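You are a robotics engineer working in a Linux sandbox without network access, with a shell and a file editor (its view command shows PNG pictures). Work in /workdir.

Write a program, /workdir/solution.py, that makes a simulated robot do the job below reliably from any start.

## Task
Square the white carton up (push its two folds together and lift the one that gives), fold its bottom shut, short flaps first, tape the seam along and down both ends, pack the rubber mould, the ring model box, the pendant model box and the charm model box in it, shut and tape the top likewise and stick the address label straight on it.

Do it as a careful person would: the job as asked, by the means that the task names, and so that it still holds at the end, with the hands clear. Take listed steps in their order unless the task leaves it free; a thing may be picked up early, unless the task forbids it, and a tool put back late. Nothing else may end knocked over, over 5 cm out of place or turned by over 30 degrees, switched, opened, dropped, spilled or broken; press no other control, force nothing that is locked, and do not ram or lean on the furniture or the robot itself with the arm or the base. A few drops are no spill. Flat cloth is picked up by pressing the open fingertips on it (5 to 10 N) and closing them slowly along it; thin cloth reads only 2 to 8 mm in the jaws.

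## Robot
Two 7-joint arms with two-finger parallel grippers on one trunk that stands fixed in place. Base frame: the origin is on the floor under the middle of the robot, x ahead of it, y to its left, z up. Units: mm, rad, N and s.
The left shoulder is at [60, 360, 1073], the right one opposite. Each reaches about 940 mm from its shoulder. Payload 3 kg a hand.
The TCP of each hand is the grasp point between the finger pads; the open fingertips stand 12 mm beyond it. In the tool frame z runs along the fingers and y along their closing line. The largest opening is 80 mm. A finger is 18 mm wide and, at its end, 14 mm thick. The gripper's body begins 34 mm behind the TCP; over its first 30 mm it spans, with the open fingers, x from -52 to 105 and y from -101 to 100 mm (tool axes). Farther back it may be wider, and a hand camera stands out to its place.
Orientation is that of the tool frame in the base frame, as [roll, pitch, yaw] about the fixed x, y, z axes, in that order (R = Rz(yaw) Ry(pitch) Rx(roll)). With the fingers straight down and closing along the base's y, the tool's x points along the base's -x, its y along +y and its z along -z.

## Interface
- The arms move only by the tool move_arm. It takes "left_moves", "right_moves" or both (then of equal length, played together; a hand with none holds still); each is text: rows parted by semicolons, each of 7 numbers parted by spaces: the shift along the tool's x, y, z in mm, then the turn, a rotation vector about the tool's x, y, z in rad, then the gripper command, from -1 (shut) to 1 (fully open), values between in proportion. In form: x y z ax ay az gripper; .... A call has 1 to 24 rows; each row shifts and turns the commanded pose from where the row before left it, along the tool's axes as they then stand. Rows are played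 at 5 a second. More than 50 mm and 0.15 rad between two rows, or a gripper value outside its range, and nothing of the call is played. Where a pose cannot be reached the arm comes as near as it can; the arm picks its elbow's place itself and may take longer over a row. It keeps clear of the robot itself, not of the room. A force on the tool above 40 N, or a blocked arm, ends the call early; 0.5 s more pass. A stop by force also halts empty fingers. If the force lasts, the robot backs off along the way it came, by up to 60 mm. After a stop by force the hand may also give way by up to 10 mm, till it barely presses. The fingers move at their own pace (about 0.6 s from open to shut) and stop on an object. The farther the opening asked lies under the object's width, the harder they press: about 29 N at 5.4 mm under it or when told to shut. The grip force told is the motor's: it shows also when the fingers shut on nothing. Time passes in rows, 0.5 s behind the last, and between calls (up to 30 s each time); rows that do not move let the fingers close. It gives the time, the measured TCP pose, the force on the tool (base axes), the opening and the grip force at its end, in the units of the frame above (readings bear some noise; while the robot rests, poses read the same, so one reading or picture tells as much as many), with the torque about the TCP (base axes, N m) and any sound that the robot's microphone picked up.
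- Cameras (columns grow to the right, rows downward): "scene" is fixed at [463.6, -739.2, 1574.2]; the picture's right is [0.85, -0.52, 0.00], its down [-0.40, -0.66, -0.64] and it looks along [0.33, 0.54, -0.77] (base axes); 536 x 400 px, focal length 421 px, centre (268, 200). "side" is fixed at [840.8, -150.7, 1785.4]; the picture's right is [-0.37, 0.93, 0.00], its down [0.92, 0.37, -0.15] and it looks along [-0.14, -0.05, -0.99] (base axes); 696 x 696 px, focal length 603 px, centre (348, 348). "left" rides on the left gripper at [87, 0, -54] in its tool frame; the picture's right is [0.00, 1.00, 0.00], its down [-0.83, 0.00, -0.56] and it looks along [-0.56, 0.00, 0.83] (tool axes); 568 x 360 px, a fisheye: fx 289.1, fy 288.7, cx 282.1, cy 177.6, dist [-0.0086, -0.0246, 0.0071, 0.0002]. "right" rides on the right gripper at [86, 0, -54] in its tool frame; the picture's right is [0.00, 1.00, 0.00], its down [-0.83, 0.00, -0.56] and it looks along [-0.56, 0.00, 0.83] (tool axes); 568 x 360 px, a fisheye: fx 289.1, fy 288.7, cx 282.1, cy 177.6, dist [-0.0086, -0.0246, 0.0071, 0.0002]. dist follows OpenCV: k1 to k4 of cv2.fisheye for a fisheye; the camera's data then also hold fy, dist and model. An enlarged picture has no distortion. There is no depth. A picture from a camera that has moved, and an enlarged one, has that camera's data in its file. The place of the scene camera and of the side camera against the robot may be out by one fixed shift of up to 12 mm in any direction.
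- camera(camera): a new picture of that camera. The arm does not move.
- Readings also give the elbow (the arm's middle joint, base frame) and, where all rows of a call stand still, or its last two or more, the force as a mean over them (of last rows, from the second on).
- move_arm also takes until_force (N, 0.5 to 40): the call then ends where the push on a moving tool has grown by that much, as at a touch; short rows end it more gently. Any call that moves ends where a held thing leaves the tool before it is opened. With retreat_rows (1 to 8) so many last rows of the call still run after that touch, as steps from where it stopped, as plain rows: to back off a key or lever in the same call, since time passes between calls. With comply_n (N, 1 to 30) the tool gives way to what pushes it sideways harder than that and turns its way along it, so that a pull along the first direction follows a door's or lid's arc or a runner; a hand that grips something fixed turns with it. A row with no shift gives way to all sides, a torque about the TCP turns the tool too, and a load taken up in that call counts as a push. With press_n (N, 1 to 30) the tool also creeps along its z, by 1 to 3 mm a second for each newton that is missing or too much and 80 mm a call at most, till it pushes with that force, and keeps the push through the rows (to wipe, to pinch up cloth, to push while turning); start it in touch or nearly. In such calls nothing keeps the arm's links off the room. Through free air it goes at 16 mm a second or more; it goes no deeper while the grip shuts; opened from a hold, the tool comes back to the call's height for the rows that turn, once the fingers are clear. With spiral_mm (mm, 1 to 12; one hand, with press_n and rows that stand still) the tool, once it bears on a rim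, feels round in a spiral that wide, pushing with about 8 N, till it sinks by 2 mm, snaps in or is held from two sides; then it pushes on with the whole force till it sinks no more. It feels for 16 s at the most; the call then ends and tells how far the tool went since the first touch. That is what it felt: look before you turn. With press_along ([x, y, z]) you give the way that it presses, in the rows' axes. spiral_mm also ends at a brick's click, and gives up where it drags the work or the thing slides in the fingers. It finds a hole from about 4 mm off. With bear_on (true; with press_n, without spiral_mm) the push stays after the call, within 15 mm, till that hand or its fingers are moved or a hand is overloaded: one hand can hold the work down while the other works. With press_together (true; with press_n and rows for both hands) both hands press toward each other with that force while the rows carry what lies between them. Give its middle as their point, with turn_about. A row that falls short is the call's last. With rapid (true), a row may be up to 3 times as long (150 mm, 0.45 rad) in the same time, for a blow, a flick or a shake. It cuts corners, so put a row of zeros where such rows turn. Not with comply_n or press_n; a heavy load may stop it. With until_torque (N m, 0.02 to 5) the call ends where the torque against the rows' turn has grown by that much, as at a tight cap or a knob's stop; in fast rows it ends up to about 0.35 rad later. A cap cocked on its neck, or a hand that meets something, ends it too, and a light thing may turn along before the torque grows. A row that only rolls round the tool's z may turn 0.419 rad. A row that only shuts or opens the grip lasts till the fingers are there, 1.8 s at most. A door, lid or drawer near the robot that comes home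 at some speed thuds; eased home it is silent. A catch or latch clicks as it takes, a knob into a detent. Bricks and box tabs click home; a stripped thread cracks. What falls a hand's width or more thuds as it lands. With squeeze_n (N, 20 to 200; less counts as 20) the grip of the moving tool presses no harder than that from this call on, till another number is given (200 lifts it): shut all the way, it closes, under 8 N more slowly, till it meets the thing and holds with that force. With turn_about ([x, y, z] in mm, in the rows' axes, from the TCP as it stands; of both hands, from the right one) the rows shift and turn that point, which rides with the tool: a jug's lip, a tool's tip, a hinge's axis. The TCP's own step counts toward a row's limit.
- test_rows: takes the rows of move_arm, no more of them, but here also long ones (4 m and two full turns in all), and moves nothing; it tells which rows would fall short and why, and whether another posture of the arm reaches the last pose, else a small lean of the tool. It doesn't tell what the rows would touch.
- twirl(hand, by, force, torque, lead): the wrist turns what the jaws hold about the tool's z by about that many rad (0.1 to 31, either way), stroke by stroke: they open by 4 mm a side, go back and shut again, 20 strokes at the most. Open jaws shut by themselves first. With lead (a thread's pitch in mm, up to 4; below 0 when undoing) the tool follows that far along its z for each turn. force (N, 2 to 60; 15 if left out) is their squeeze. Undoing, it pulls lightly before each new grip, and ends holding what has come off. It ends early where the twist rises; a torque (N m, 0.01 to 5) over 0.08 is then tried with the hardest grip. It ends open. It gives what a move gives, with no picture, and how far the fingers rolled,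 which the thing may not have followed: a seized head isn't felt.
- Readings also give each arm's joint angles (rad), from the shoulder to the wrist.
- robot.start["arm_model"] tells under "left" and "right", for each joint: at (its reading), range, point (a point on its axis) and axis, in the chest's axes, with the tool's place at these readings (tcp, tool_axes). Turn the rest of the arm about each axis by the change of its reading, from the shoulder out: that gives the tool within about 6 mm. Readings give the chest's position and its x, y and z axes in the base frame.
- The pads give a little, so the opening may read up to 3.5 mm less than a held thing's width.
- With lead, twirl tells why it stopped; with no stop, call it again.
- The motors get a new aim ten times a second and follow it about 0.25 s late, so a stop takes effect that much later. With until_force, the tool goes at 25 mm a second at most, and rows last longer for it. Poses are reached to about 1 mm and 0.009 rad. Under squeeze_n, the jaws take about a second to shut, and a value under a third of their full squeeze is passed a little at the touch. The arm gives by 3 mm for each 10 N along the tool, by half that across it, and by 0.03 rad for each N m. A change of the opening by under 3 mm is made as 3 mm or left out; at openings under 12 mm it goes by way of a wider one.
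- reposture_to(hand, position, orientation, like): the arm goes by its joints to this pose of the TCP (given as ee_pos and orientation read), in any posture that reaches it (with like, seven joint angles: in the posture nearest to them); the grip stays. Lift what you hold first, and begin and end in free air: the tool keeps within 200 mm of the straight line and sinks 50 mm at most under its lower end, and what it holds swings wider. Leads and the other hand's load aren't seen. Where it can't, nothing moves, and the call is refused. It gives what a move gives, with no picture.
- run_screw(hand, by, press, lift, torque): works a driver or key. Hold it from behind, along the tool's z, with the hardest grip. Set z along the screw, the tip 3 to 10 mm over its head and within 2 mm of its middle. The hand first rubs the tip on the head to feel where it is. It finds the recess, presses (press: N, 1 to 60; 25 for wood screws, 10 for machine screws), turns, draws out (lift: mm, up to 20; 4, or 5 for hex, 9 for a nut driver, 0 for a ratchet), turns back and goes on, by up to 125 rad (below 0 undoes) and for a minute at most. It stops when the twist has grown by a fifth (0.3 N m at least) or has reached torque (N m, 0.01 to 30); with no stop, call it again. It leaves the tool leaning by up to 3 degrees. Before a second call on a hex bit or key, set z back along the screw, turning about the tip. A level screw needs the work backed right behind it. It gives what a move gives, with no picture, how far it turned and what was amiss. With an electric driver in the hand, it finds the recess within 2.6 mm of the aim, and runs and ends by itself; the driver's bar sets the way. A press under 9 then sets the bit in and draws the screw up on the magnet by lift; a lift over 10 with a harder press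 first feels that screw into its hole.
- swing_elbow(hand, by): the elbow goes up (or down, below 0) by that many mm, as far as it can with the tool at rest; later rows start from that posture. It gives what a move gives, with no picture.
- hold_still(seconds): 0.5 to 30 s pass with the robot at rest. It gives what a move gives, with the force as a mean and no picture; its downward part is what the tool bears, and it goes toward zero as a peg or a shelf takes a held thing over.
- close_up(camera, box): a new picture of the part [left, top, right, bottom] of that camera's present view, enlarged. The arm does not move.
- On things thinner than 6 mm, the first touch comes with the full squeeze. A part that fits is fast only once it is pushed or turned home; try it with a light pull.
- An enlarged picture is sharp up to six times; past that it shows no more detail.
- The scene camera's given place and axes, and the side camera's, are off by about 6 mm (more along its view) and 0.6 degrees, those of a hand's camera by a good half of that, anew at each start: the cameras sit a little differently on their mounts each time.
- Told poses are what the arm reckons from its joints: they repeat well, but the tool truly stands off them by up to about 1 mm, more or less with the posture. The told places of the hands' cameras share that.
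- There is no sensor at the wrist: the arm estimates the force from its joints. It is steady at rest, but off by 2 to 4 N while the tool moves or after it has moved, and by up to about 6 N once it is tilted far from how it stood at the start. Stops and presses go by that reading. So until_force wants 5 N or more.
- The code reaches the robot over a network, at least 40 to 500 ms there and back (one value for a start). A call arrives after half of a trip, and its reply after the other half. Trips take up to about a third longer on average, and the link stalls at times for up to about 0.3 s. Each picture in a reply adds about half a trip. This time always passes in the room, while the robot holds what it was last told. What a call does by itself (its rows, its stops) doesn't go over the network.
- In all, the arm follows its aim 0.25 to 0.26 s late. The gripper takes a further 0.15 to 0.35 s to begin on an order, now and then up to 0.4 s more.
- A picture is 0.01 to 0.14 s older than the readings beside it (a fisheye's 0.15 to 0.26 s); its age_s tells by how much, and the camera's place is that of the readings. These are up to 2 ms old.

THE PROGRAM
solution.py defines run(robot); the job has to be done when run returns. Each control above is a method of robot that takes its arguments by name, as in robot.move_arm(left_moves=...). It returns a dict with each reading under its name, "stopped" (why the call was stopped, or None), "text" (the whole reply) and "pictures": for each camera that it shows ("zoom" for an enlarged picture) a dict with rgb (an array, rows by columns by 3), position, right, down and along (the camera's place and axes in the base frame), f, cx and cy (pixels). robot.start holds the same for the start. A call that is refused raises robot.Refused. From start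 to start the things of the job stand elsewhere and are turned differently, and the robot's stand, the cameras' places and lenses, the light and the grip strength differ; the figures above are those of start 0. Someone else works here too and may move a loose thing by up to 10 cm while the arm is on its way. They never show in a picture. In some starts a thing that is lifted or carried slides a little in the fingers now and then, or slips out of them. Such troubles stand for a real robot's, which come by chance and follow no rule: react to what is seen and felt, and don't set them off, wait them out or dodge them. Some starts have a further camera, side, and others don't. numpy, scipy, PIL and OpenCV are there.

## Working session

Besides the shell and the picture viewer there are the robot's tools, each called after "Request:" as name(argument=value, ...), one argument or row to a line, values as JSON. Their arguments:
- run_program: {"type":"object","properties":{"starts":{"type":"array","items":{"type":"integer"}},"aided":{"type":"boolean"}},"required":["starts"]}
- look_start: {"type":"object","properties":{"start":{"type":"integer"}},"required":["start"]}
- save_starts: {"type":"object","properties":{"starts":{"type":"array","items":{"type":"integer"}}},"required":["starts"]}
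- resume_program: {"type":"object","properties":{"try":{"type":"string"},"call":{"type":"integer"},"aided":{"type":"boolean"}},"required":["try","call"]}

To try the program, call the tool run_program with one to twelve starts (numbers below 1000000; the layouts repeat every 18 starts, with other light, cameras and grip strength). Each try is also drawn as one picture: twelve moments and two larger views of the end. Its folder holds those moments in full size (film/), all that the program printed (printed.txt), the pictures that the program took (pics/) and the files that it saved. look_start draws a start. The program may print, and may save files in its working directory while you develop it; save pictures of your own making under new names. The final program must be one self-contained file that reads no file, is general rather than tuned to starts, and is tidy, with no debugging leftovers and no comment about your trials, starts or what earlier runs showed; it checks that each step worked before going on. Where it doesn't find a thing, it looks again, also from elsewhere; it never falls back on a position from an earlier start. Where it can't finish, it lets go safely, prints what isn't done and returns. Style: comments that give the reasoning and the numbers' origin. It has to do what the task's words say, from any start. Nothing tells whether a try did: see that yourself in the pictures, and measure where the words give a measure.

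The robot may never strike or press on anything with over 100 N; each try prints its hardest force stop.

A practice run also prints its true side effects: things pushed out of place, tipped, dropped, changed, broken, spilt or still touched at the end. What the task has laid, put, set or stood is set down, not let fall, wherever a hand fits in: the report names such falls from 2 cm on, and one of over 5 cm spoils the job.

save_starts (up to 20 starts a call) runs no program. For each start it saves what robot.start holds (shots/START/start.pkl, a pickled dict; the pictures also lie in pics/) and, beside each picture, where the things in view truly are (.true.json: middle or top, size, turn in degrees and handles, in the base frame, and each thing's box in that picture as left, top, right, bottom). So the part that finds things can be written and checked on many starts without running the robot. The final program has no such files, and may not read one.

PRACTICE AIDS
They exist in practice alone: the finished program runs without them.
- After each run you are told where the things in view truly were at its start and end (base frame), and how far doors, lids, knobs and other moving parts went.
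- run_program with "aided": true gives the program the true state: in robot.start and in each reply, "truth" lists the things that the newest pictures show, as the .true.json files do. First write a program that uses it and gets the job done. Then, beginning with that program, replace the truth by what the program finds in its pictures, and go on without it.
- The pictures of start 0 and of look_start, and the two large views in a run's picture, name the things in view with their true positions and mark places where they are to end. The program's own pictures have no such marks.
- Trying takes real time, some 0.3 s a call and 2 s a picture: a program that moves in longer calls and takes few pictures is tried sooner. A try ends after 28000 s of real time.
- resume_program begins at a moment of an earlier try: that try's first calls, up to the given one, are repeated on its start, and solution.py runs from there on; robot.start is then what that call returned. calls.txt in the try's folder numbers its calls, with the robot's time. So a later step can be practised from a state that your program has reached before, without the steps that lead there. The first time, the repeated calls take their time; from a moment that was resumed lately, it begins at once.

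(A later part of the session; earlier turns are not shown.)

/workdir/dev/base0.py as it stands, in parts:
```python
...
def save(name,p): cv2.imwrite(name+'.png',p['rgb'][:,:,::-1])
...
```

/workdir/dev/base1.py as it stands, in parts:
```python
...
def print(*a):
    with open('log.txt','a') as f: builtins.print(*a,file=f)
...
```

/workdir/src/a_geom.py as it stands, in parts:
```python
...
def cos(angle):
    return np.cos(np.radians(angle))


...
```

View /workdir/tmp/m.png

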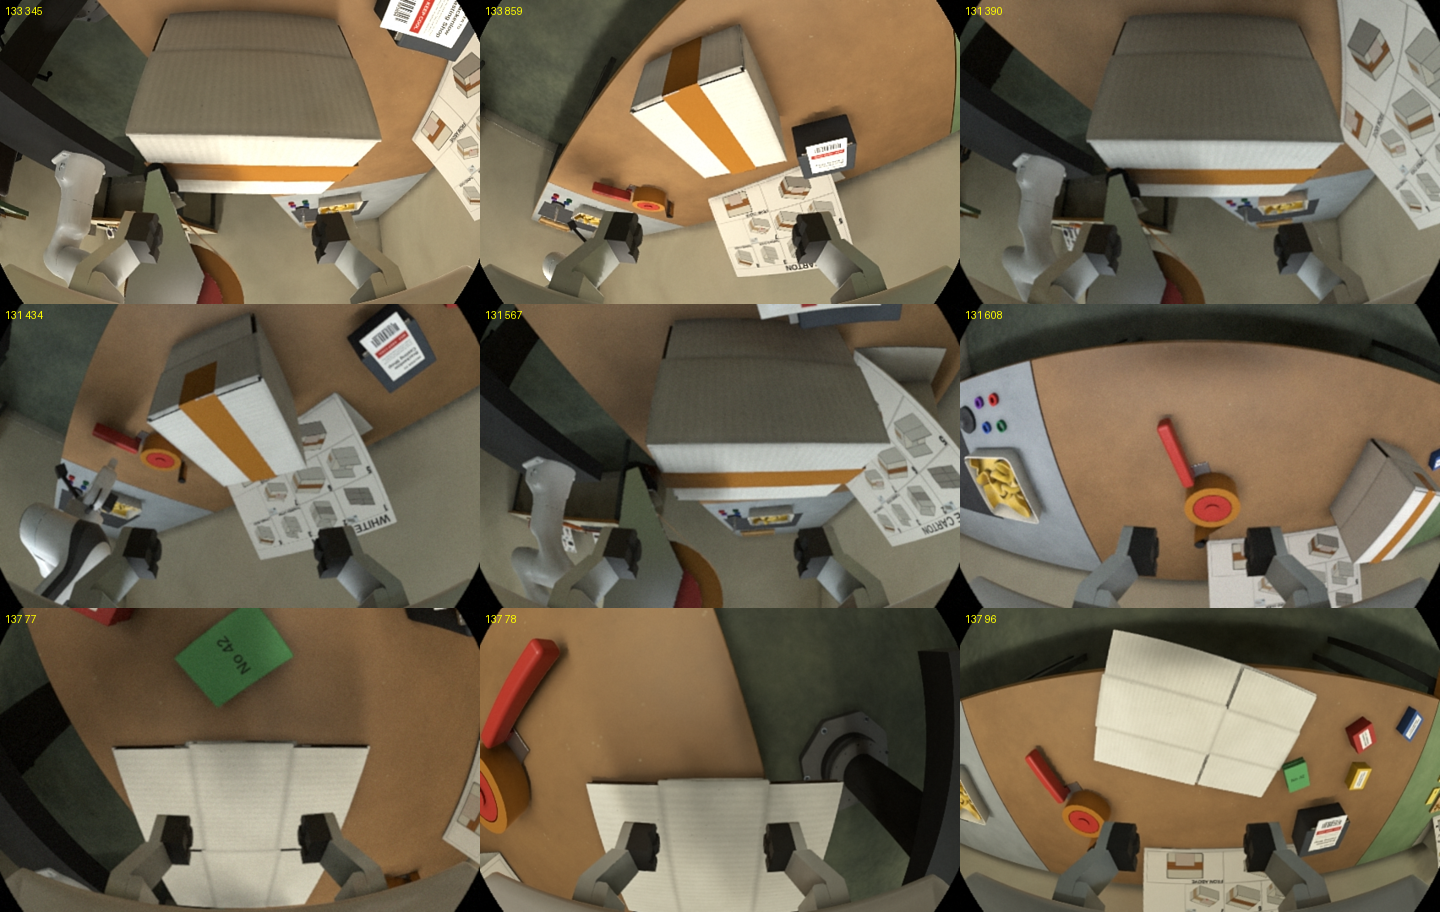

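Request:
run_program(
  starts=[138,139,140,141,142,143,144,145],
)

```text
start 138: the program ran to its end; ended at 3514 s after 1878 calls; force stops 0; side effects: none; picture: runs/114_start138/film.png
truly, at the start (base frame, mm): white carton middle [692.0, -216.0, 742.0], turned -100.0 degrees; rubber mould middle [679.0, 213.0, 750.0], turned -100.0 degrees; white carton inside top [651.0, -208.0, 818.0], turned -100.0 degrees; ring model box middle [583.0, 108.0, 758.0], turned -157.0 degrees; pendant model box middle [572.0, 255.0, 755.0], turned 173.0 degrees; charm model box middle [625.0, -22.0, 755.0], turned -6.0 degrees; address label middle [688.0, 95.0, 815.0], turned -96.0 degrees; white carton front bottom flap middle [607.0, -201.0, 742.0], turned to 0.0 degrees (shut 90.0, open 0.0); white carton left bottom flap middle [616.0, -172.0, 748.0], turned to 0.0 degrees (shut 90.0, open 0.0); white carton back bottom flap middle [581.0, -348.0, 751.0], turned to 0.0 degrees (shut 90.0, open 0.0); white carton right bottom flap middle [580.0, -379.0, 744.0], turned to -0.0 degrees (shut 90.0, open 0.0); white carton left wall middle [698.0, -186.0, 748.0], turned to 2.0 degrees (shut 90.0, open 0.0); white carton back wall middle [666.0, -363.0, 751.0], turned to 178.0 degrees (shut 90.0, open 0.0); label feeder middle [714.0, 92.0, 777.0], turned -96.0 degrees; white carton right wall middle [661.0, -393.0, 744.0], turned to 2.0 degrees (shut 90.0, open 0.0); white carton left top flap middle [779.0, -200.0, 748.0], turned to 0.0 degrees (shut 90.0, open 0.0)
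truly, at the end (base frame, mm): white carton middle [702.0, -217.0, 790.0], turned -177.0 degrees; rubber mould middle [695.0, -99.0, 754.0], turned 3.0 degrees; white carton inside top [698.0, -140.0, 748.0], turned -177.0 degrees; ring model box middle [699.0, -182.0, 762.0], turned 93.0 degrees; pendant model box middle [693.0, -105.0, 779.0], turned -85.0 degrees; charm model box middle [699.0, -180.0, 795.0], turned 93.0 degrees; address label middle [688.0, 95.0, 815.0], turned -96.0 degrees
truly, parts that move: white carton front bottom flap turns from 90 (shut) to 0 (open) degrees: 0 at the start, -15.7 to 90.3 on the way, 90 at the end; white carton left bottom flap turns from 90 (shut) to 0 (open) degrees: 0 at the start, 0 to 109.4 on the way, 89.7 at the end; white carton back bottom flap turns from 90 (shut) to 0 (open) degrees: 0 at the start, -16.2 to 90.3 on the way, 90 at the end; white carton right bottom flap turns from 90 (shut) to 0 (open) degrees: -0 at the start, -0 to 108.3 on the way, 89.7 at the end; white carton left wall turns from 90 (shut) to 0 (open) degrees: 2 at the start, 2 to 99.8 on the way, 88.8 at the end; white carton back wall turns from 90 (shut) to 0 (open) degrees: 178 at the start, 80.2 to 178 on the way, 91.3 at the end; white carton right wall turns from 90 (shut) to 0 (open) degrees: 2 at the start, 2 to 99.8 on the way, 88.7 at the end; white carton left top flap turns from 90 (shut) to 0 (open) degrees: 0 at the start, 0 to 107 on the way, 89.7 at the end
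Trouble: the tape does not run along the seam and down both ends
Trouble: the carton is not as expected
Trouble: the tape does not run along the seam and down both ends
Trouble: the tape does not run along the seam and down both ends
Trouble: the tape does not run along the seam and down both ends
Trouble: the tape does not run along the seam and down both ends
Trouble: the tape does not run along the seam and down both ends
Trouble: the tape does not run along the seam and down both ends
Trouble: the tape does not run along the seam and down both ends
Trouble: the tape does not run along the seam and down both ends
Trouble: the tape does not run along the seam and down both ends
Not done: tape the top; stick the label on; put the tape gun back

start 139: the program ran to its end; ended at 1576 s after 922 calls; force stops 0; side effects: none; picture: runs/114_start139/film.png
truly, at the start (base frame, mm): white carton middle [541.0, -111.0, 742.0], turned -96.0 degrees; rubber mould middle [510.0, 80.0, 750.0], turned 19.0 degrees; white carton inside top [500.0, -107.0, 818.0], turned -96.0 degrees; ring model box middle [417.0, 76.0, 758.0], turned 2.0 degrees; pendant model box middle [506.0, 281.0, 755.0], turned 59.0 degrees; charm model box middle [623.0, 258.0, 755.0], turned -105.0 degrees; address label middle [719.0, 113.0, 815.0], turned -61.0 degrees; white carton back wall middle [526.0, -261.0, 751.0], turned to 178.0 degrees (shut 90.0, open 0.0); white carton back top flap middle [612.0, -269.0, 751.0], turned to 0.0 degrees (shut 90.0, open 0.0); white carton front top flap middle [627.0, -120.0, 742.0], turned to 0.0 degrees (shut 90.0, open 0.0); white carton left wall middle [544.0, -81.0, 748.0], turned to 2.0 degrees (shut 90.0, open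 0.0); white carton back bottom flap middle [440.0, -252.0, 751.0], turned to 0.0 degrees (shut 90.0, open 0.0); white carton left top flap middle [626.0, -90.0, 748.0], turned to 0.0 degrees (shut 90.0, open 0.0); white carton front bottom flap middle [456.0, -103.0, 742.0], turned to 0.0 degrees (shut 90.0, open 0.0); white carton left bottom flap middle [462.0, -73.0, 748.0], turned to 0.0 degrees (shut 90.0, open 0.0); label feeder middle [741.0, 125.0, 777.0], turned -61.0 degrees
truly, at the end (base frame, mm): white carton middle [591.0, -237.0, 790.0], turned 180.0 degrees; rubber mould middle [591.0, -120.0, 754.0], turned 0.0 degrees; white carton inside top [591.0, -161.0, 748.0], turned 180.0 degrees; ring model box middle [590.0, -204.0, 762.0], turned -90.0 degrees; pendant model box middle [590.0, -124.0, 779.0], turned 90.0 degrees; charm model box middle [593.0, -203.0, 795.0], turned 90.0 degrees; address label middle [588.0, -127.0, 840.0], turned -90.0 degrees
truly, parts that move: white carton back wall turns from 90 (shut) to 0 (open) degrees: 178 at the start, 91 to 178 on the way, 91 at the end; white carton back top flap turns from 90 (shut) to 0 (open) degrees: 0 at the start, -1.7 to 90.3 on the way, 90.2 at the end; white carton front top flap turns from 90 (shut) to 0 (open) degrees: 0 at the start, -1.5 to 90.3 on the way, 90.2 at the end; white carton left wall turns from 90 (shut) to 0 (open) degrees: 2 at the start, 2 to 89 on the way, 89 at the end; white carton back bottom flap turns from 90 (shut) to 0 (open) degrees: 0 at the start, 0 to 90.2 on the way, 90 at the end; white carton left top flap turns from 90 (shut) to 0 (open) degrees: 0 at the start, -2.2 to 107.8 on the way, 89.9 at the end; white carton front bottom flap turns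 from 90 (shut) to 0 (open) degrees: 0 at the start, 0 to 90.1 on the way, 90 at the end; white carton left bottom flap turns from 90 (shut) to 0 (open) degrees: 0 at the start, 0 to 89.9 on the way, 89.7 at the end
Trouble: stopped (left hand): the held thing left the tool; the commanded pose is now the measured one
Done.

start 140: the program ran to its end; ended at 1699 s after 970 calls; force stops 0; side effects: none; picture: runs/114_start140/film.png
truly, at the start (base frame, mm): white carton middle [534.0, -145.0, 742.0], turned -23.0 degrees; rubber mould middle [559.0, 93.0, 750.0], turned 115.0 degrees; white carton inside top [518.0, -184.0, 818.0], turned -23.0 degrees; ring model box middle [446.0, 104.0, 758.0], turned 145.0 degrees; pendant model box middle [629.0, 267.0, 755.0], turned -126.0 degrees; charm model box middle [509.0, 232.0, 755.0], turned 178.0 degrees; address label middle [728.0, 75.0, 815.0], turned -103.0 degrees; white carton back bottom flap middle [638.0, -284.0, 751.0], turned to 0.0 degrees (shut 90.0, open 0.0); white carton front bottom flap middle [500.0, -224.0, 742.0], turned to 0.0 degrees (shut 90.0, open 0.0); white carton left bottom flap middle [474.0, -209.0, 748.0], turned to 0.0 degrees (shut 90.0, open 0.0); white carton back wall middle [672.0, -204.0, 751.0], turned to 178.0 degrees (shut 90.0, open 0.0); white carton left wall middle [507.0, -133.0, 748.0], turned to 2.0 degrees (shut 90.0, open 0.0); white carton back top flap middle [706.0, -125.0, 751.0], turned to 0.0 degrees (shut 90.0, open 0.0); white carton left top flap middle [539.0, -57.0, 748.0], turned to 0.0 degrees (shut 90.0, open 0.0); white carton front top flap middle [568.0, -66.0, 742.0], turned to 0.0 degrees (shut 90.0, open 0.0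); label feeder middle [754.0, 69.0, 777.0], turned -103.0 degrees
truly, at the end (base frame, mm): white carton middle [577.0, -197.0, 790.0], turned 169.0 degrees; rubber mould middle [598.0, -80.0, 754.0], turned -11.0 degrees; white carton inside top [592.0, -121.0, 748.0], turned 169.0 degrees; ring model box middle [580.0, -165.0, 762.0], turned -11.0 degrees; pendant model box middle [594.0, -84.0, 779.0], turned 79.0 degrees; charm model box middle [583.0, -161.0, 795.0], turned 78.0 degrees; address label middle [606.0, -88.0, 840.0], turned -101.0 degrees
truly, parts that move: white carton back bottom flap turns from 90 (shut) to 0 (open) degrees: 0 at the start, -15.1 to 90.3 on the way, 90 at the end; white carton front bottom flap turns from 90 (shut) to 0 (open) degrees: 0 at the start, -16.3 to 90.3 on the way, 90 at the end; white carton left bottom flap turns from 90 (shut) to 0 (open) degrees: 0 at the start, 0 to 110.9 on the way, 89.7 at the end; white carton back wall turns from 90 (shut) to 0 (open) degrees: 178 at the start, 80.6 to 178 on the way, 91 at the end; white carton left wall turns from 90 (shut) to 0 (open) degrees: 2 at the start, 2 to 99.4 on the way, 89 at the end; white carton back top flap turns from 90 (shut) to 0 (open) degrees: 0 at the start, -1.4 to 90.3 on the way, 90.2 at the end; white carton left top flap turns from 90 (shut) to 0 (open) degrees: 0 at the start, 0 to 106.7 on the way, 89.9 at the end; white carton front top flap turns from 90 (shut) to 0 (open) degrees: 0 at the start, -1.5 to 90.3 on the way, 90.2 at the end
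Done.

start 141: the program ran to its end; ended at 1032 s after 608 calls; force stops 0; side effects: none; picture: runs/114_start141/film.png
truly, at the start (base frame, mm): rubber mould middle [703.0, -53.0, 750.0], turned -41.0 degrees; white carton inside top [699.0, -267.0, 818.0], turned -111.0 degrees; ring model box middle [623.0, 55.0, 758.0], turned 133.0 degrees; pendant model box middle [736.0, 79.0, 755.0], turned 118.0 degrees; charm model box middle [681.0, 209.0, 755.0], turned -141.0 degrees; address label middle [856.0, 33.0, 815.0], turned -87.0 degrees; white carton back bottom flap middle [604.0, -391.0, 751.0], turned to 0.0 degrees (shut 90.0, open 0.0); white carton right bottom flap middle [597.0, -421.0, 744.0], turned to -0.0 degrees (shut 90.0, open 0.0); white carton front bottom flap middle [658.0, -251.0, 742.0], turned to 0.0 degrees (shut 90.0, open 0.0); white carton left bottom flap middle [672.0, -224.0, 748.0], turned to 0.0 degrees (shut 90.0, open 0.0); white carton back wall middle [685.0, -422.0, 751.0], turned to 178.0 degrees (shut 90.0, open 0.0); white carton right wall middle [674.0, -450.0, 744.0], turned to 2.0 degrees (shut 90.0, open 0.0); white carton left wall middle [749.0, -254.0, 748.0], turned to 2.0 degrees (shut 90.0, open 0.0); white carton back top flap middle [766.0, -453.0, 751.0], turned to 0.0 degrees (shut 90.0, open 0.0); white carton front top flap middle [819.0, -313.0, 742.0], turned to 0.0 degrees (shut 90.0, open 0.0); white carton left top flap middle [826.0, -283.0, 748.0], turned to 0.0 degrees (shut 90.0, open 0.0)
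truly, at the end (base frame, mm): white carton middle [644.0, -213.0, 864.0], turned -20.0 degrees; rubber mould middle [782.0, 270.0, 750.0], turned -41.0 degrees; white carton inside top [670.0, -141.0, 906.0], turned -20.0 degrees; ring model box middle [602.0, 272.0, 758.0], turned 134.0 degrees; pendant model box middle [819.0, 170.0, 755.0], turned 118.0 degrees; charm model box middle [681.0, 209.0, 755.0], turned -141.0 degrees; address label middle [856.0, 33.0, 815.0], turned -87.0 degrees
truly, parts that move: white carton back bottom flap turns from 90 (shut) to 0 (open) degrees: 0 at the start, -1.5 to 90.3 on the way, 49.9 at the end; white carton right bottom flap turns from 90 (shut) to 0 (open) degrees: -0 at the start, -0 to 106.1 on the way, 88.3 at the end; white carton front bottom flap turns from 90 (shut) to 0 (open) degrees: 0 at the start, -1.6 to 90.3 on the way, 50.8 at the end; white carton left bottom flap turns from 90 (shut) to 0 (open) degrees: 0 at the start, 0 to 109.4 on the way, 88.4 at the end; white carton back wall turns from 90 (shut) to 0 (open) degrees: 178 at the start, 81.8 to 178 on the way, 91.8 at the end; white carton right wall turns from 90 (shut) to 0 (open) degrees: 2 at the start, 2 to 98.2 on the way, 88.2 at the end; white carton left wall turns from 90 (shut) to 0 (open) degrees: 2 at the start, 2 to 98.2 on the way, 88.2 at the end; white carton back top flap turns from 90 (shut) to 0 (open) degrees: 0 at the start, -0.8 to 2.9 on the way, 1.5 at the end
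Trouble: stopped (right hand): the held thing left the tool; the commanded pose is now the measured one
Trouble: the right arm cannot reach its work
Trouble: the right arm cannot reach its work
Trouble: the right arm cannot reach its work
Trouble: the right arm cannot reach its work
Trouble: the right arm cannot reach its work
Trouble: the right arm cannot reach its work
Trouble: the right arm cannot reach its work
Not done: tape the bottom; turn the carton over; pack the rubber mould; pack the ring model box; pack the pendant model box; pack the charm model box; fold the top shut; tape the top; stick the label on; put the tape gun back

start 142: the program ran to its end; ended at 1535 s after 891 calls; force stops 0; side effects: none; picture: runs/114_start142/film.png
truly, at the start (base frame, mm): white carton middle [653.0, -147.0, 742.0], turned -98.0 degrees; rubber mould middle [626.0, 67.0, 750.0], turned -31.0 degrees; white carton inside top [611.0, -141.0, 818.0], turned -98.0 degrees; ring model box middle [531.0, 50.0, 758.0], turned -2.0 degrees; pendant model box middle [579.0, 242.0, 755.0], turned 57.0 degrees; charm model box middle [487.0, 177.0, 755.0], turned 126.0 degrees; address label middle [744.0, 157.0, 815.0], turned -95.0 degrees; white carton back wall middle [632.0, -296.0, 751.0], turned to 178.0 degrees (shut 90.0, open 0.0); white carton back top flap middle [717.0, -308.0, 751.0], turned to 0.0 degrees (shut 90.0, open 0.0); white carton left wall middle [657.0, -118.0, 748.0], turned to 2.0 degrees (shut 90.0, open 0.0); white carton right wall middle [628.0, -326.0, 744.0], turned to 2.0 degrees (shut 90.0, open 0.0); white carton front top flap middle [739.0, -160.0, 742.0], turned to 0.0 degrees (shut 90.0, open 0.0);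 white carton back bottom flap middle [546.0, -284.0, 751.0], turned to 0.0 degrees (shut 90.0, open 0.0); white carton left top flap middle [739.0, -129.0, 748.0], turned to 0.0 degrees (shut 90.0, open 0.0); white carton right top flap middle [709.0, -337.0, 744.0], turned to -0.0 degrees (shut 90.0, open 0.0); white carton front bottom flap middle [568.0, -135.0, 742.0], turned to 0.0 degrees (shut 90.0, open 0.0)
truly, at the end (base frame, mm): white carton middle [598.0, -180.0, 790.0], turned 145.0 degrees; rubber mould middle [663.0, -86.0, 754.0], turned 145.0 degrees; white carton inside top [642.0, -117.0, 748.0], turned 145.0 degrees; ring model box middle [615.0, -151.0, 762.0], turned 146.0 degrees; pendant model box middle [660.0, -88.0, 779.0], turned -124.0 degrees; charm model box middle [619.0, -148.0, 795.0], turned -125.0 degrees; address label middle [658.0, -90.0, 840.0], turned -125.0 degrees
truly, parts that move: white carton back wall turns from 90 (shut) to 0 (open) degrees: 178 at the start, 80.6 to 178 on the way, 91.1 at the end; white carton back top flap turns from 90 (shut) to 0 (open) degrees: 0 at the start, -1.5 to 90.3 on the way, 90.2 at the end; white carton left wall turns from 90 (shut) to 0 (open) degrees: 2 at the start, 2 to 99.4 on the way, 88.9 at the end; white carton right wall turns from 90 (shut) to 0 (open) degrees: 2 at the start, 2 to 99.4 on the way, 88.9 at the end; white carton front top flap turns from 90 (shut) to 0 (open) degrees: 0 at the start, -1.5 to 90.3 on the way, 90.2 at the end; white carton back bottom flap turns from 90 (shut) to 0 (open) degrees: 0 at the start, -1.5 to 90.3 on the way, 90 at the end; white carton left top flap turns from 90 (shut) to 0 (open) degrees: 0 at the start, 0 to 105.9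 on the way, 89.9 at the end; white carton right top flap turns from 90 (shut) to 0 (open) degrees: -0 at the start, -1.6 to 107.5 on the way, 89.9 at the end
Done.

start 143: the program ran to its end; ended at 1746 s after 995 calls; force stops 0; side effects: none; picture: runs/114_start143/film.png
truly, at the start (base frame, mm): white carton middle [654.0, -116.0, 742.0], turned -85.0 degrees; rubber mould middle [621.0, 177.0, 750.0], turned -73.0 degrees; white carton inside top [612.0, -120.0, 818.0], turned -85.0 degrees; ring model box middle [472.0, 141.0, 758.0], turned -6.0 degrees; pendant model box middle [503.0, 363.0, 755.0], turned 83.0 degrees; charm model box middle [641.0, 387.0, 755.0], turned 125.0 degrees; address label middle [775.0, 150.0, 815.0], turned -86.0 degrees; white carton back bottom flap middle [582.0, -273.0, 751.0], turned to 0.0 degrees (shut 90.0, open 0.0); white carton back wall middle [668.0, -265.0, 751.0], turned to 178.0 degrees (shut 90.0, open 0.0); white carton front bottom flap middle [568.0, -124.0, 742.0], turned to 0.0 degrees (shut 90.0, open 0.0); white carton left bottom flap middle [569.0, -94.0, 748.0], turned to 0.0 degrees (shut 90.0, open 0.0); white carton back top flap middle [754.0, -257.0, 751.0], turned to 0.0 degrees (shut 90.0, open 0.0); white carton left wall middle [651.0, -86.0, 748.0], turned to 2.0 degrees (shut 90.0, open 0.0); white carton front top flap middle [740.0, -108.0, 742.0], turned to 0.0 degrees (shut 90.0, open 0.0); white carton left top flap middle [733.0, -78.0, 748.0], turned to 0.0 degrees (shut 90.0, open 0.0); label feeder middle [801.0, 152.0, 777.0], turned -86.0 degrees
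truly, at the end (base frame, mm): white carton middle [632.0, -217.0, 790.0], turned 122.0 degrees; rubber mould middle [729.0, -158.0, 754.0], turned -57.0 degrees; white carton inside top [697.0, -176.0, 748.0], turned 122.0 degrees; ring model box middle [660.0, -196.0, 762.0], turned 32.0 degrees; charm model box middle [667.0, -196.0, 795.0], turned 32.0 degrees; address label middle [729.0, -162.0, 840.0], turned -148.0 degrees
truly, parts that move: white carton back bottom flap turns from 90 (shut) to 0 (open) degrees: 0 at the start, -1.5 to 90.3 on the way, 89.9 at the end; white carton back wall turns from 90 (shut) to 0 (open) degrees: 178 at the start, 80.1 to 178 on the way, 91 at the end; white carton front bottom flap turns from 90 (shut) to 0 (open) degrees: 0 at the start, -1.5 to 90.3 on the way, 89.9 at the end; white carton left bottom flap turns from 90 (shut) to 0 (open) degrees: 0 at the start, 0 to 109.3 on the way, 89.7 at the end; white carton back top flap turns from 90 (shut) to 0 (open) degrees: 0 at the start, -1.4 to 90.3 on the way, 90.2 at the end; white carton left wall turns from 90 (shut) to 0 (open) degrees: 2 at the start, 2 to 99.9 on the way, 89 at the end; white carton front top flap turns from 90 (shut) to 0 (open) degrees: 0 at the start, -1.7 to 90.3 on the way, 90.2 at the end; white carton left top flap turns from 90 (shut) to 0 (open) degrees: 0 at the start, -1 to 107.5 on the way, 89.9 at the end
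Done.

start 144: the program ran to its end; ended at 1807 s after 941 calls; force stops 0; side effects: none; picture: runs/114_start144/film.png
truly, at the start (base frame, mm): white carton middle [691.0, -287.0, 742.0], turned -70.0 degrees; rubber mould middle [670.0, 6.0, 750.0], turned 47.0 degrees; white carton inside top [652.0, -302.0, 818.0], turned -70.0 degrees; ring model box middle [591.0, -114.0, 758.0], turned 56.0 degrees; pendant model box middle [572.0, 30.0, 755.0], turned -119.0 degrees; charm model box middle [727.0, 161.0, 755.0], turned -25.0 degrees; address label middle [805.0, -32.0, 815.0], turned -98.0 degrees; white carton left bottom flap middle [604.0, -287.0, 748.0], turned to 0.0 degrees (shut 90.0, open 0.0); white carton front bottom flap middle [610.0, -317.0, 742.0], turned to 0.0 degrees (shut 90.0, open 0.0); white carton left wall middle [681.0, -259.0, 748.0], turned to 2.0 degrees (shut 90.0, open 0.0); white carton back bottom flap middle [662.0, -458.0, 751.0], turned to 0.0 degrees (shut 90.0, open 0.0); white carton back wall middle [743.0, -428.0, 751.0], turned to 178.0 degrees (shut 90.0, open 0.0); white carton left top flap middle [758.0, -230.0, 748.0], turned to 0.0 degrees (shut 90.0, open 0.0); white carton front top flap middle [772.0, -257.0, 742.0], turned to 0.0 degrees (shut 90.0, open 0.0); white carton back top flap middle [824.0, -398.0, 751.0], turned to 0.0 degrees (shut 90.0, open 0.0); pocketed rubber slab middle [725.0, 580.0, 745.0], turned -90.0 degrees
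truly, at the end (base frame, mm): white carton middle [599.0, -276.0, 790.0], turned 168.0 degrees; rubber mould middle [625.0, -163.0, 754.0], turned 168.0 degrees; white carton inside top [615.0, -201.0, 748.0], turned 168.0 degrees; ring model box middle [604.0, -242.0, 762.0], turned -101.0 degrees; pendant model box middle [621.0, -169.0, 779.0], turned -102.0 degrees; charm model box middle [605.0, -245.0, 795.0], turned 169.0 degrees; address label middle [620.0, -168.0, 840.0], turned -101.0 degrees
truly, parts that move: white carton left bottom flap turns from 90 (shut) to 0 (open) degrees: 0 at the start, 0 to 109.8 on the way, 89.7 at the end; white carton front bottom flap turns from 90 (shut) to 0 (open) degrees: 0 at the start, -1.5 to 90.3 on the way, 89.9 at the end; white carton left wall turns from 90 (shut) to 0 (open) degrees: 2 at the start, 2 to 99.9 on the way, 88.9 at the end; white carton back bottom flap turns from 90 (shut) to 0 (open) degrees: 0 at the start, -1.5 to 90.3 on the way, 89.9 at the end; white carton back wall turns from 90 (shut) to 0 (open) degrees: 178 at the start, 80.1 to 178 on the way, 91.1 at the end; white carton left top flap turns from 90 (shut) to 0 (open) degrees: 0 at the start, -0.7 to 107.5 on the way, 89.7 at the end; white carton front top flap turns from 90 (shut) to 0 (open) degrees: 0 at the start, -1.5 to 90.3 on the way, 90 at the end; white carton back top flap turns from 90 (shut) to 0 (open) degrees: 0 at the start, -1.6 to 90.3 on the way, 90 at the end
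Done.

start 145: the program ran to its end; ended at 1781 s after 957 calls; force stops 0; side effects: none; picture: runs/114_start145/film.png
truly, at the start (base frame, mm): white carton middle [669.0, -246.0, 742.0], turned -101.0 degrees; rubber mould middle [746.0, 132.0, 750.0], turned 62.0 degrees; white carton inside top [628.0, -238.0, 818.0], turned -101.0 degrees; ring model box middle [506.0, -6.0, 758.0], turned -138.0 degrees; pendant model box middle [529.0, 130.0, 755.0], turned 177.0 degrees; charm model box middle [598.0, -23.0, 755.0], turned 115.0 degrees; address label middle [750.0, 8.0, 815.0], turned -99.0 degrees; white carton back wall middle [641.0, -393.0, 751.0], turned to 178.0 degrees (shut 90.0, open 0.0); white carton back bottom flap middle [556.0, -376.0, 751.0], turned to 0.0 degrees (shut 90.0, open 0.0); white carton front bottom flap middle [585.0, -229.0, 742.0], turned to 0.0 degrees (shut 90.0, open 0.0); white carton right wall middle [635.0, -423.0, 744.0], turned to 2.0 degrees (shut 90.0, open 0.0); white carton left wall middle [675.0, -216.0, 748.0], turned to 2.0 degrees (shut 90.0, open 0.0); white carton right bottom flap middle [554.0, -406.0, 744.0], turned to -0.0 degrees (shut 90.0, open 0.0); white carton left bottom flap middle [594.0, -200.0, 748.0], turned to 0.0 degrees (shut 90.0, open 0.0); white carton back top flap middle [725.0, -409.0, 751.0], turned to 0.0 degrees (shut 90.0, open 0.0); label feeder middle [776.0, 4.0, 777.0], turned -99.0 degrees
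truly, at the end (base frame, mm): white carton middle [632.0, -258.0, 790.0], turned 123.0 degrees; white carton inside top [697.0, -216.0, 748.0], turned 123.0 degrees; ring model box middle [658.0, -240.0, 762.0], turned 34.0 degrees; pendant model box middle [724.0, -195.0, 779.0], turned -147.0 degrees; charm model box middle [663.0, -239.0, 795.0], turned -147.0 degrees; address label middle [725.0, -195.0, 840.0], turned -147.0 degrees
truly, parts that move: white carton back wall turns from 90 (shut) to 0 (open) degrees: 178 at the start, 79.7 to 178 on the way, 91.1 at the end; white carton back bottom flap turns from 90 (shut) to 0 (open) degrees: 0 at the start, -1.5 to 90.3 on the way, 89.9 at the end; white carton front bottom flap turns from 90 (shut) to 0 (open) degrees: 0 at the start, -1.6 to 90.3 on the way, 89.9 at the end; white carton right wall turns from 90 (shut) to 0 (open) degrees: 2 at the start, 2 to 100.3 on the way, 88.9 at the end; white carton left wall turns from 90 (shut) to 0 (open) degrees: 2 at the start, 2 to 100.3 on the way, 88.9 at the end; white carton right bottom flap turns from 90 (shut) to 0 (open) degrees: -0 at the start, -0 to 107.7 on the way, 89.7 at the end; white carton left bottom flap turns from 90 (shut) to 0 (open) degrees: 0 at the start, 0 to 107 on the way, 89.7 at the end; white carton back top flap turns from 90 (shut) to 0 (open) degrees: 0 at the start, -1.5 to 90.3 on the way, 90.2 at the end
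Done.
```

```bash
cd /workdir; cat > dev/lsp.sh <<'P'
#!/bin/bash
# lsp.sh RUN_startN a b : picture numbers between a and b
ls /workdir/runs/$1/pics/*.png | xargs -n1 basename | sort -n | awk -F_ -v a=$2 -v b=$3 '$1>a && $1<b' | sed 's/.png//; s/_left/l/; s/_right/r/' | tr '\n' ' '; echo
P
chmod +x dev/lsp.sh; grep hold_still runs/114_start138/calls.txt | cut -d' ' -f1 | tr '\n' ' '; echo; dev/lsp.sh 114_start138 330 2000; python3 - <<'P'
import glob,os,json,numpy as np
from PIL import Image, ImageDraw
fs=sorted(glob.glob('runs/114_start138/pics/*_left.png'),key=lambda f:int(os.path.basename(f).split('_')[0]))
fs=[f for f in fs if abs(-json.load(open(f[:-3]+'json'))['along'][2]-np.cos(np.radians(58)))<.008]
print([os.path.basename(f) for f in fs])
m=Image.new('RGB',(4*420,3*315))
for i,f in enumerate(fs[:12]):
    im=Image.open(f).convert('RGB').crop((140,20,420,230)).resize((420,315),Image.BICUBIC); ImageDraw.Draw(im).text((5,5),os.path.basename(f),fill=(255,255,0)); m.paste(im,(420*(i%4),315*(i//4)))
m.save('tmp/m.png')
P
```

```text
362 495 529 1162 1264 1366 1462 1566 1671 1768 1871 
332r 345l 364l 399r 403l 412r 415r 421l 424l 427l 430l 433l 439l 452l 460r 470r 475r 488l 504l 538r 542l 551r 555r 561l 564l 568l 571l 574l 577l 585r 589r 595l 598l 601l 604l 607l 615r 624r 629r 643l 661l 696r 700l 707r 711r 717l 721l 724l 727l 730l 737r 747r 753r 763l 776l 799l 805r 811r 814r 820l 823l 826l 829l 832l 839r 848r 856l 869l 879r 889r 904r 911l 924l 934r 945r 968r 974r 984r 1001r 1008l 1021l 1031r 1040r 1057r 1060r 1064r 1070l 1079r 1087r 1097l 1098r 1109l 1110r 1121l 1122r 1138l 1139r 1148l 1149r 1158r 1171l 1188l 1219r 1224l 1232r 1235r 1241l 1249r 1257r 1262r 1276l 1293l 1323r 1328l 1336r 1339r 1345l 1352r 1361r 1366r 1381l 1400l 1426r 1431l 1439r 1442r 1449l 1456r 1464r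 1469r 1481l 1498l 1524r 1529l 1537r 1540r 1546l 1553r 1561r 1566r 1581l 1597l 1629r 1634l 1642r 1645r 1651l 1659r 1667r 1672r 1686l 1705l 1735r 1740l 1749r 1752r 1758l 1765r 1774r 1778r 1790l 1807l 1834r 1839l 1847r 1850r 1856l 1863r 1871r 1875r 1887l 1906l 1938r 1943l 
['403_left.png', '542_left.png', '700_left.png', '1224_left.png', '1328_left.png', '1431_left.png', '1529_left.png', '1634_left.png', '1740_left.png', '1839_left.png', '1943_left.png']
```

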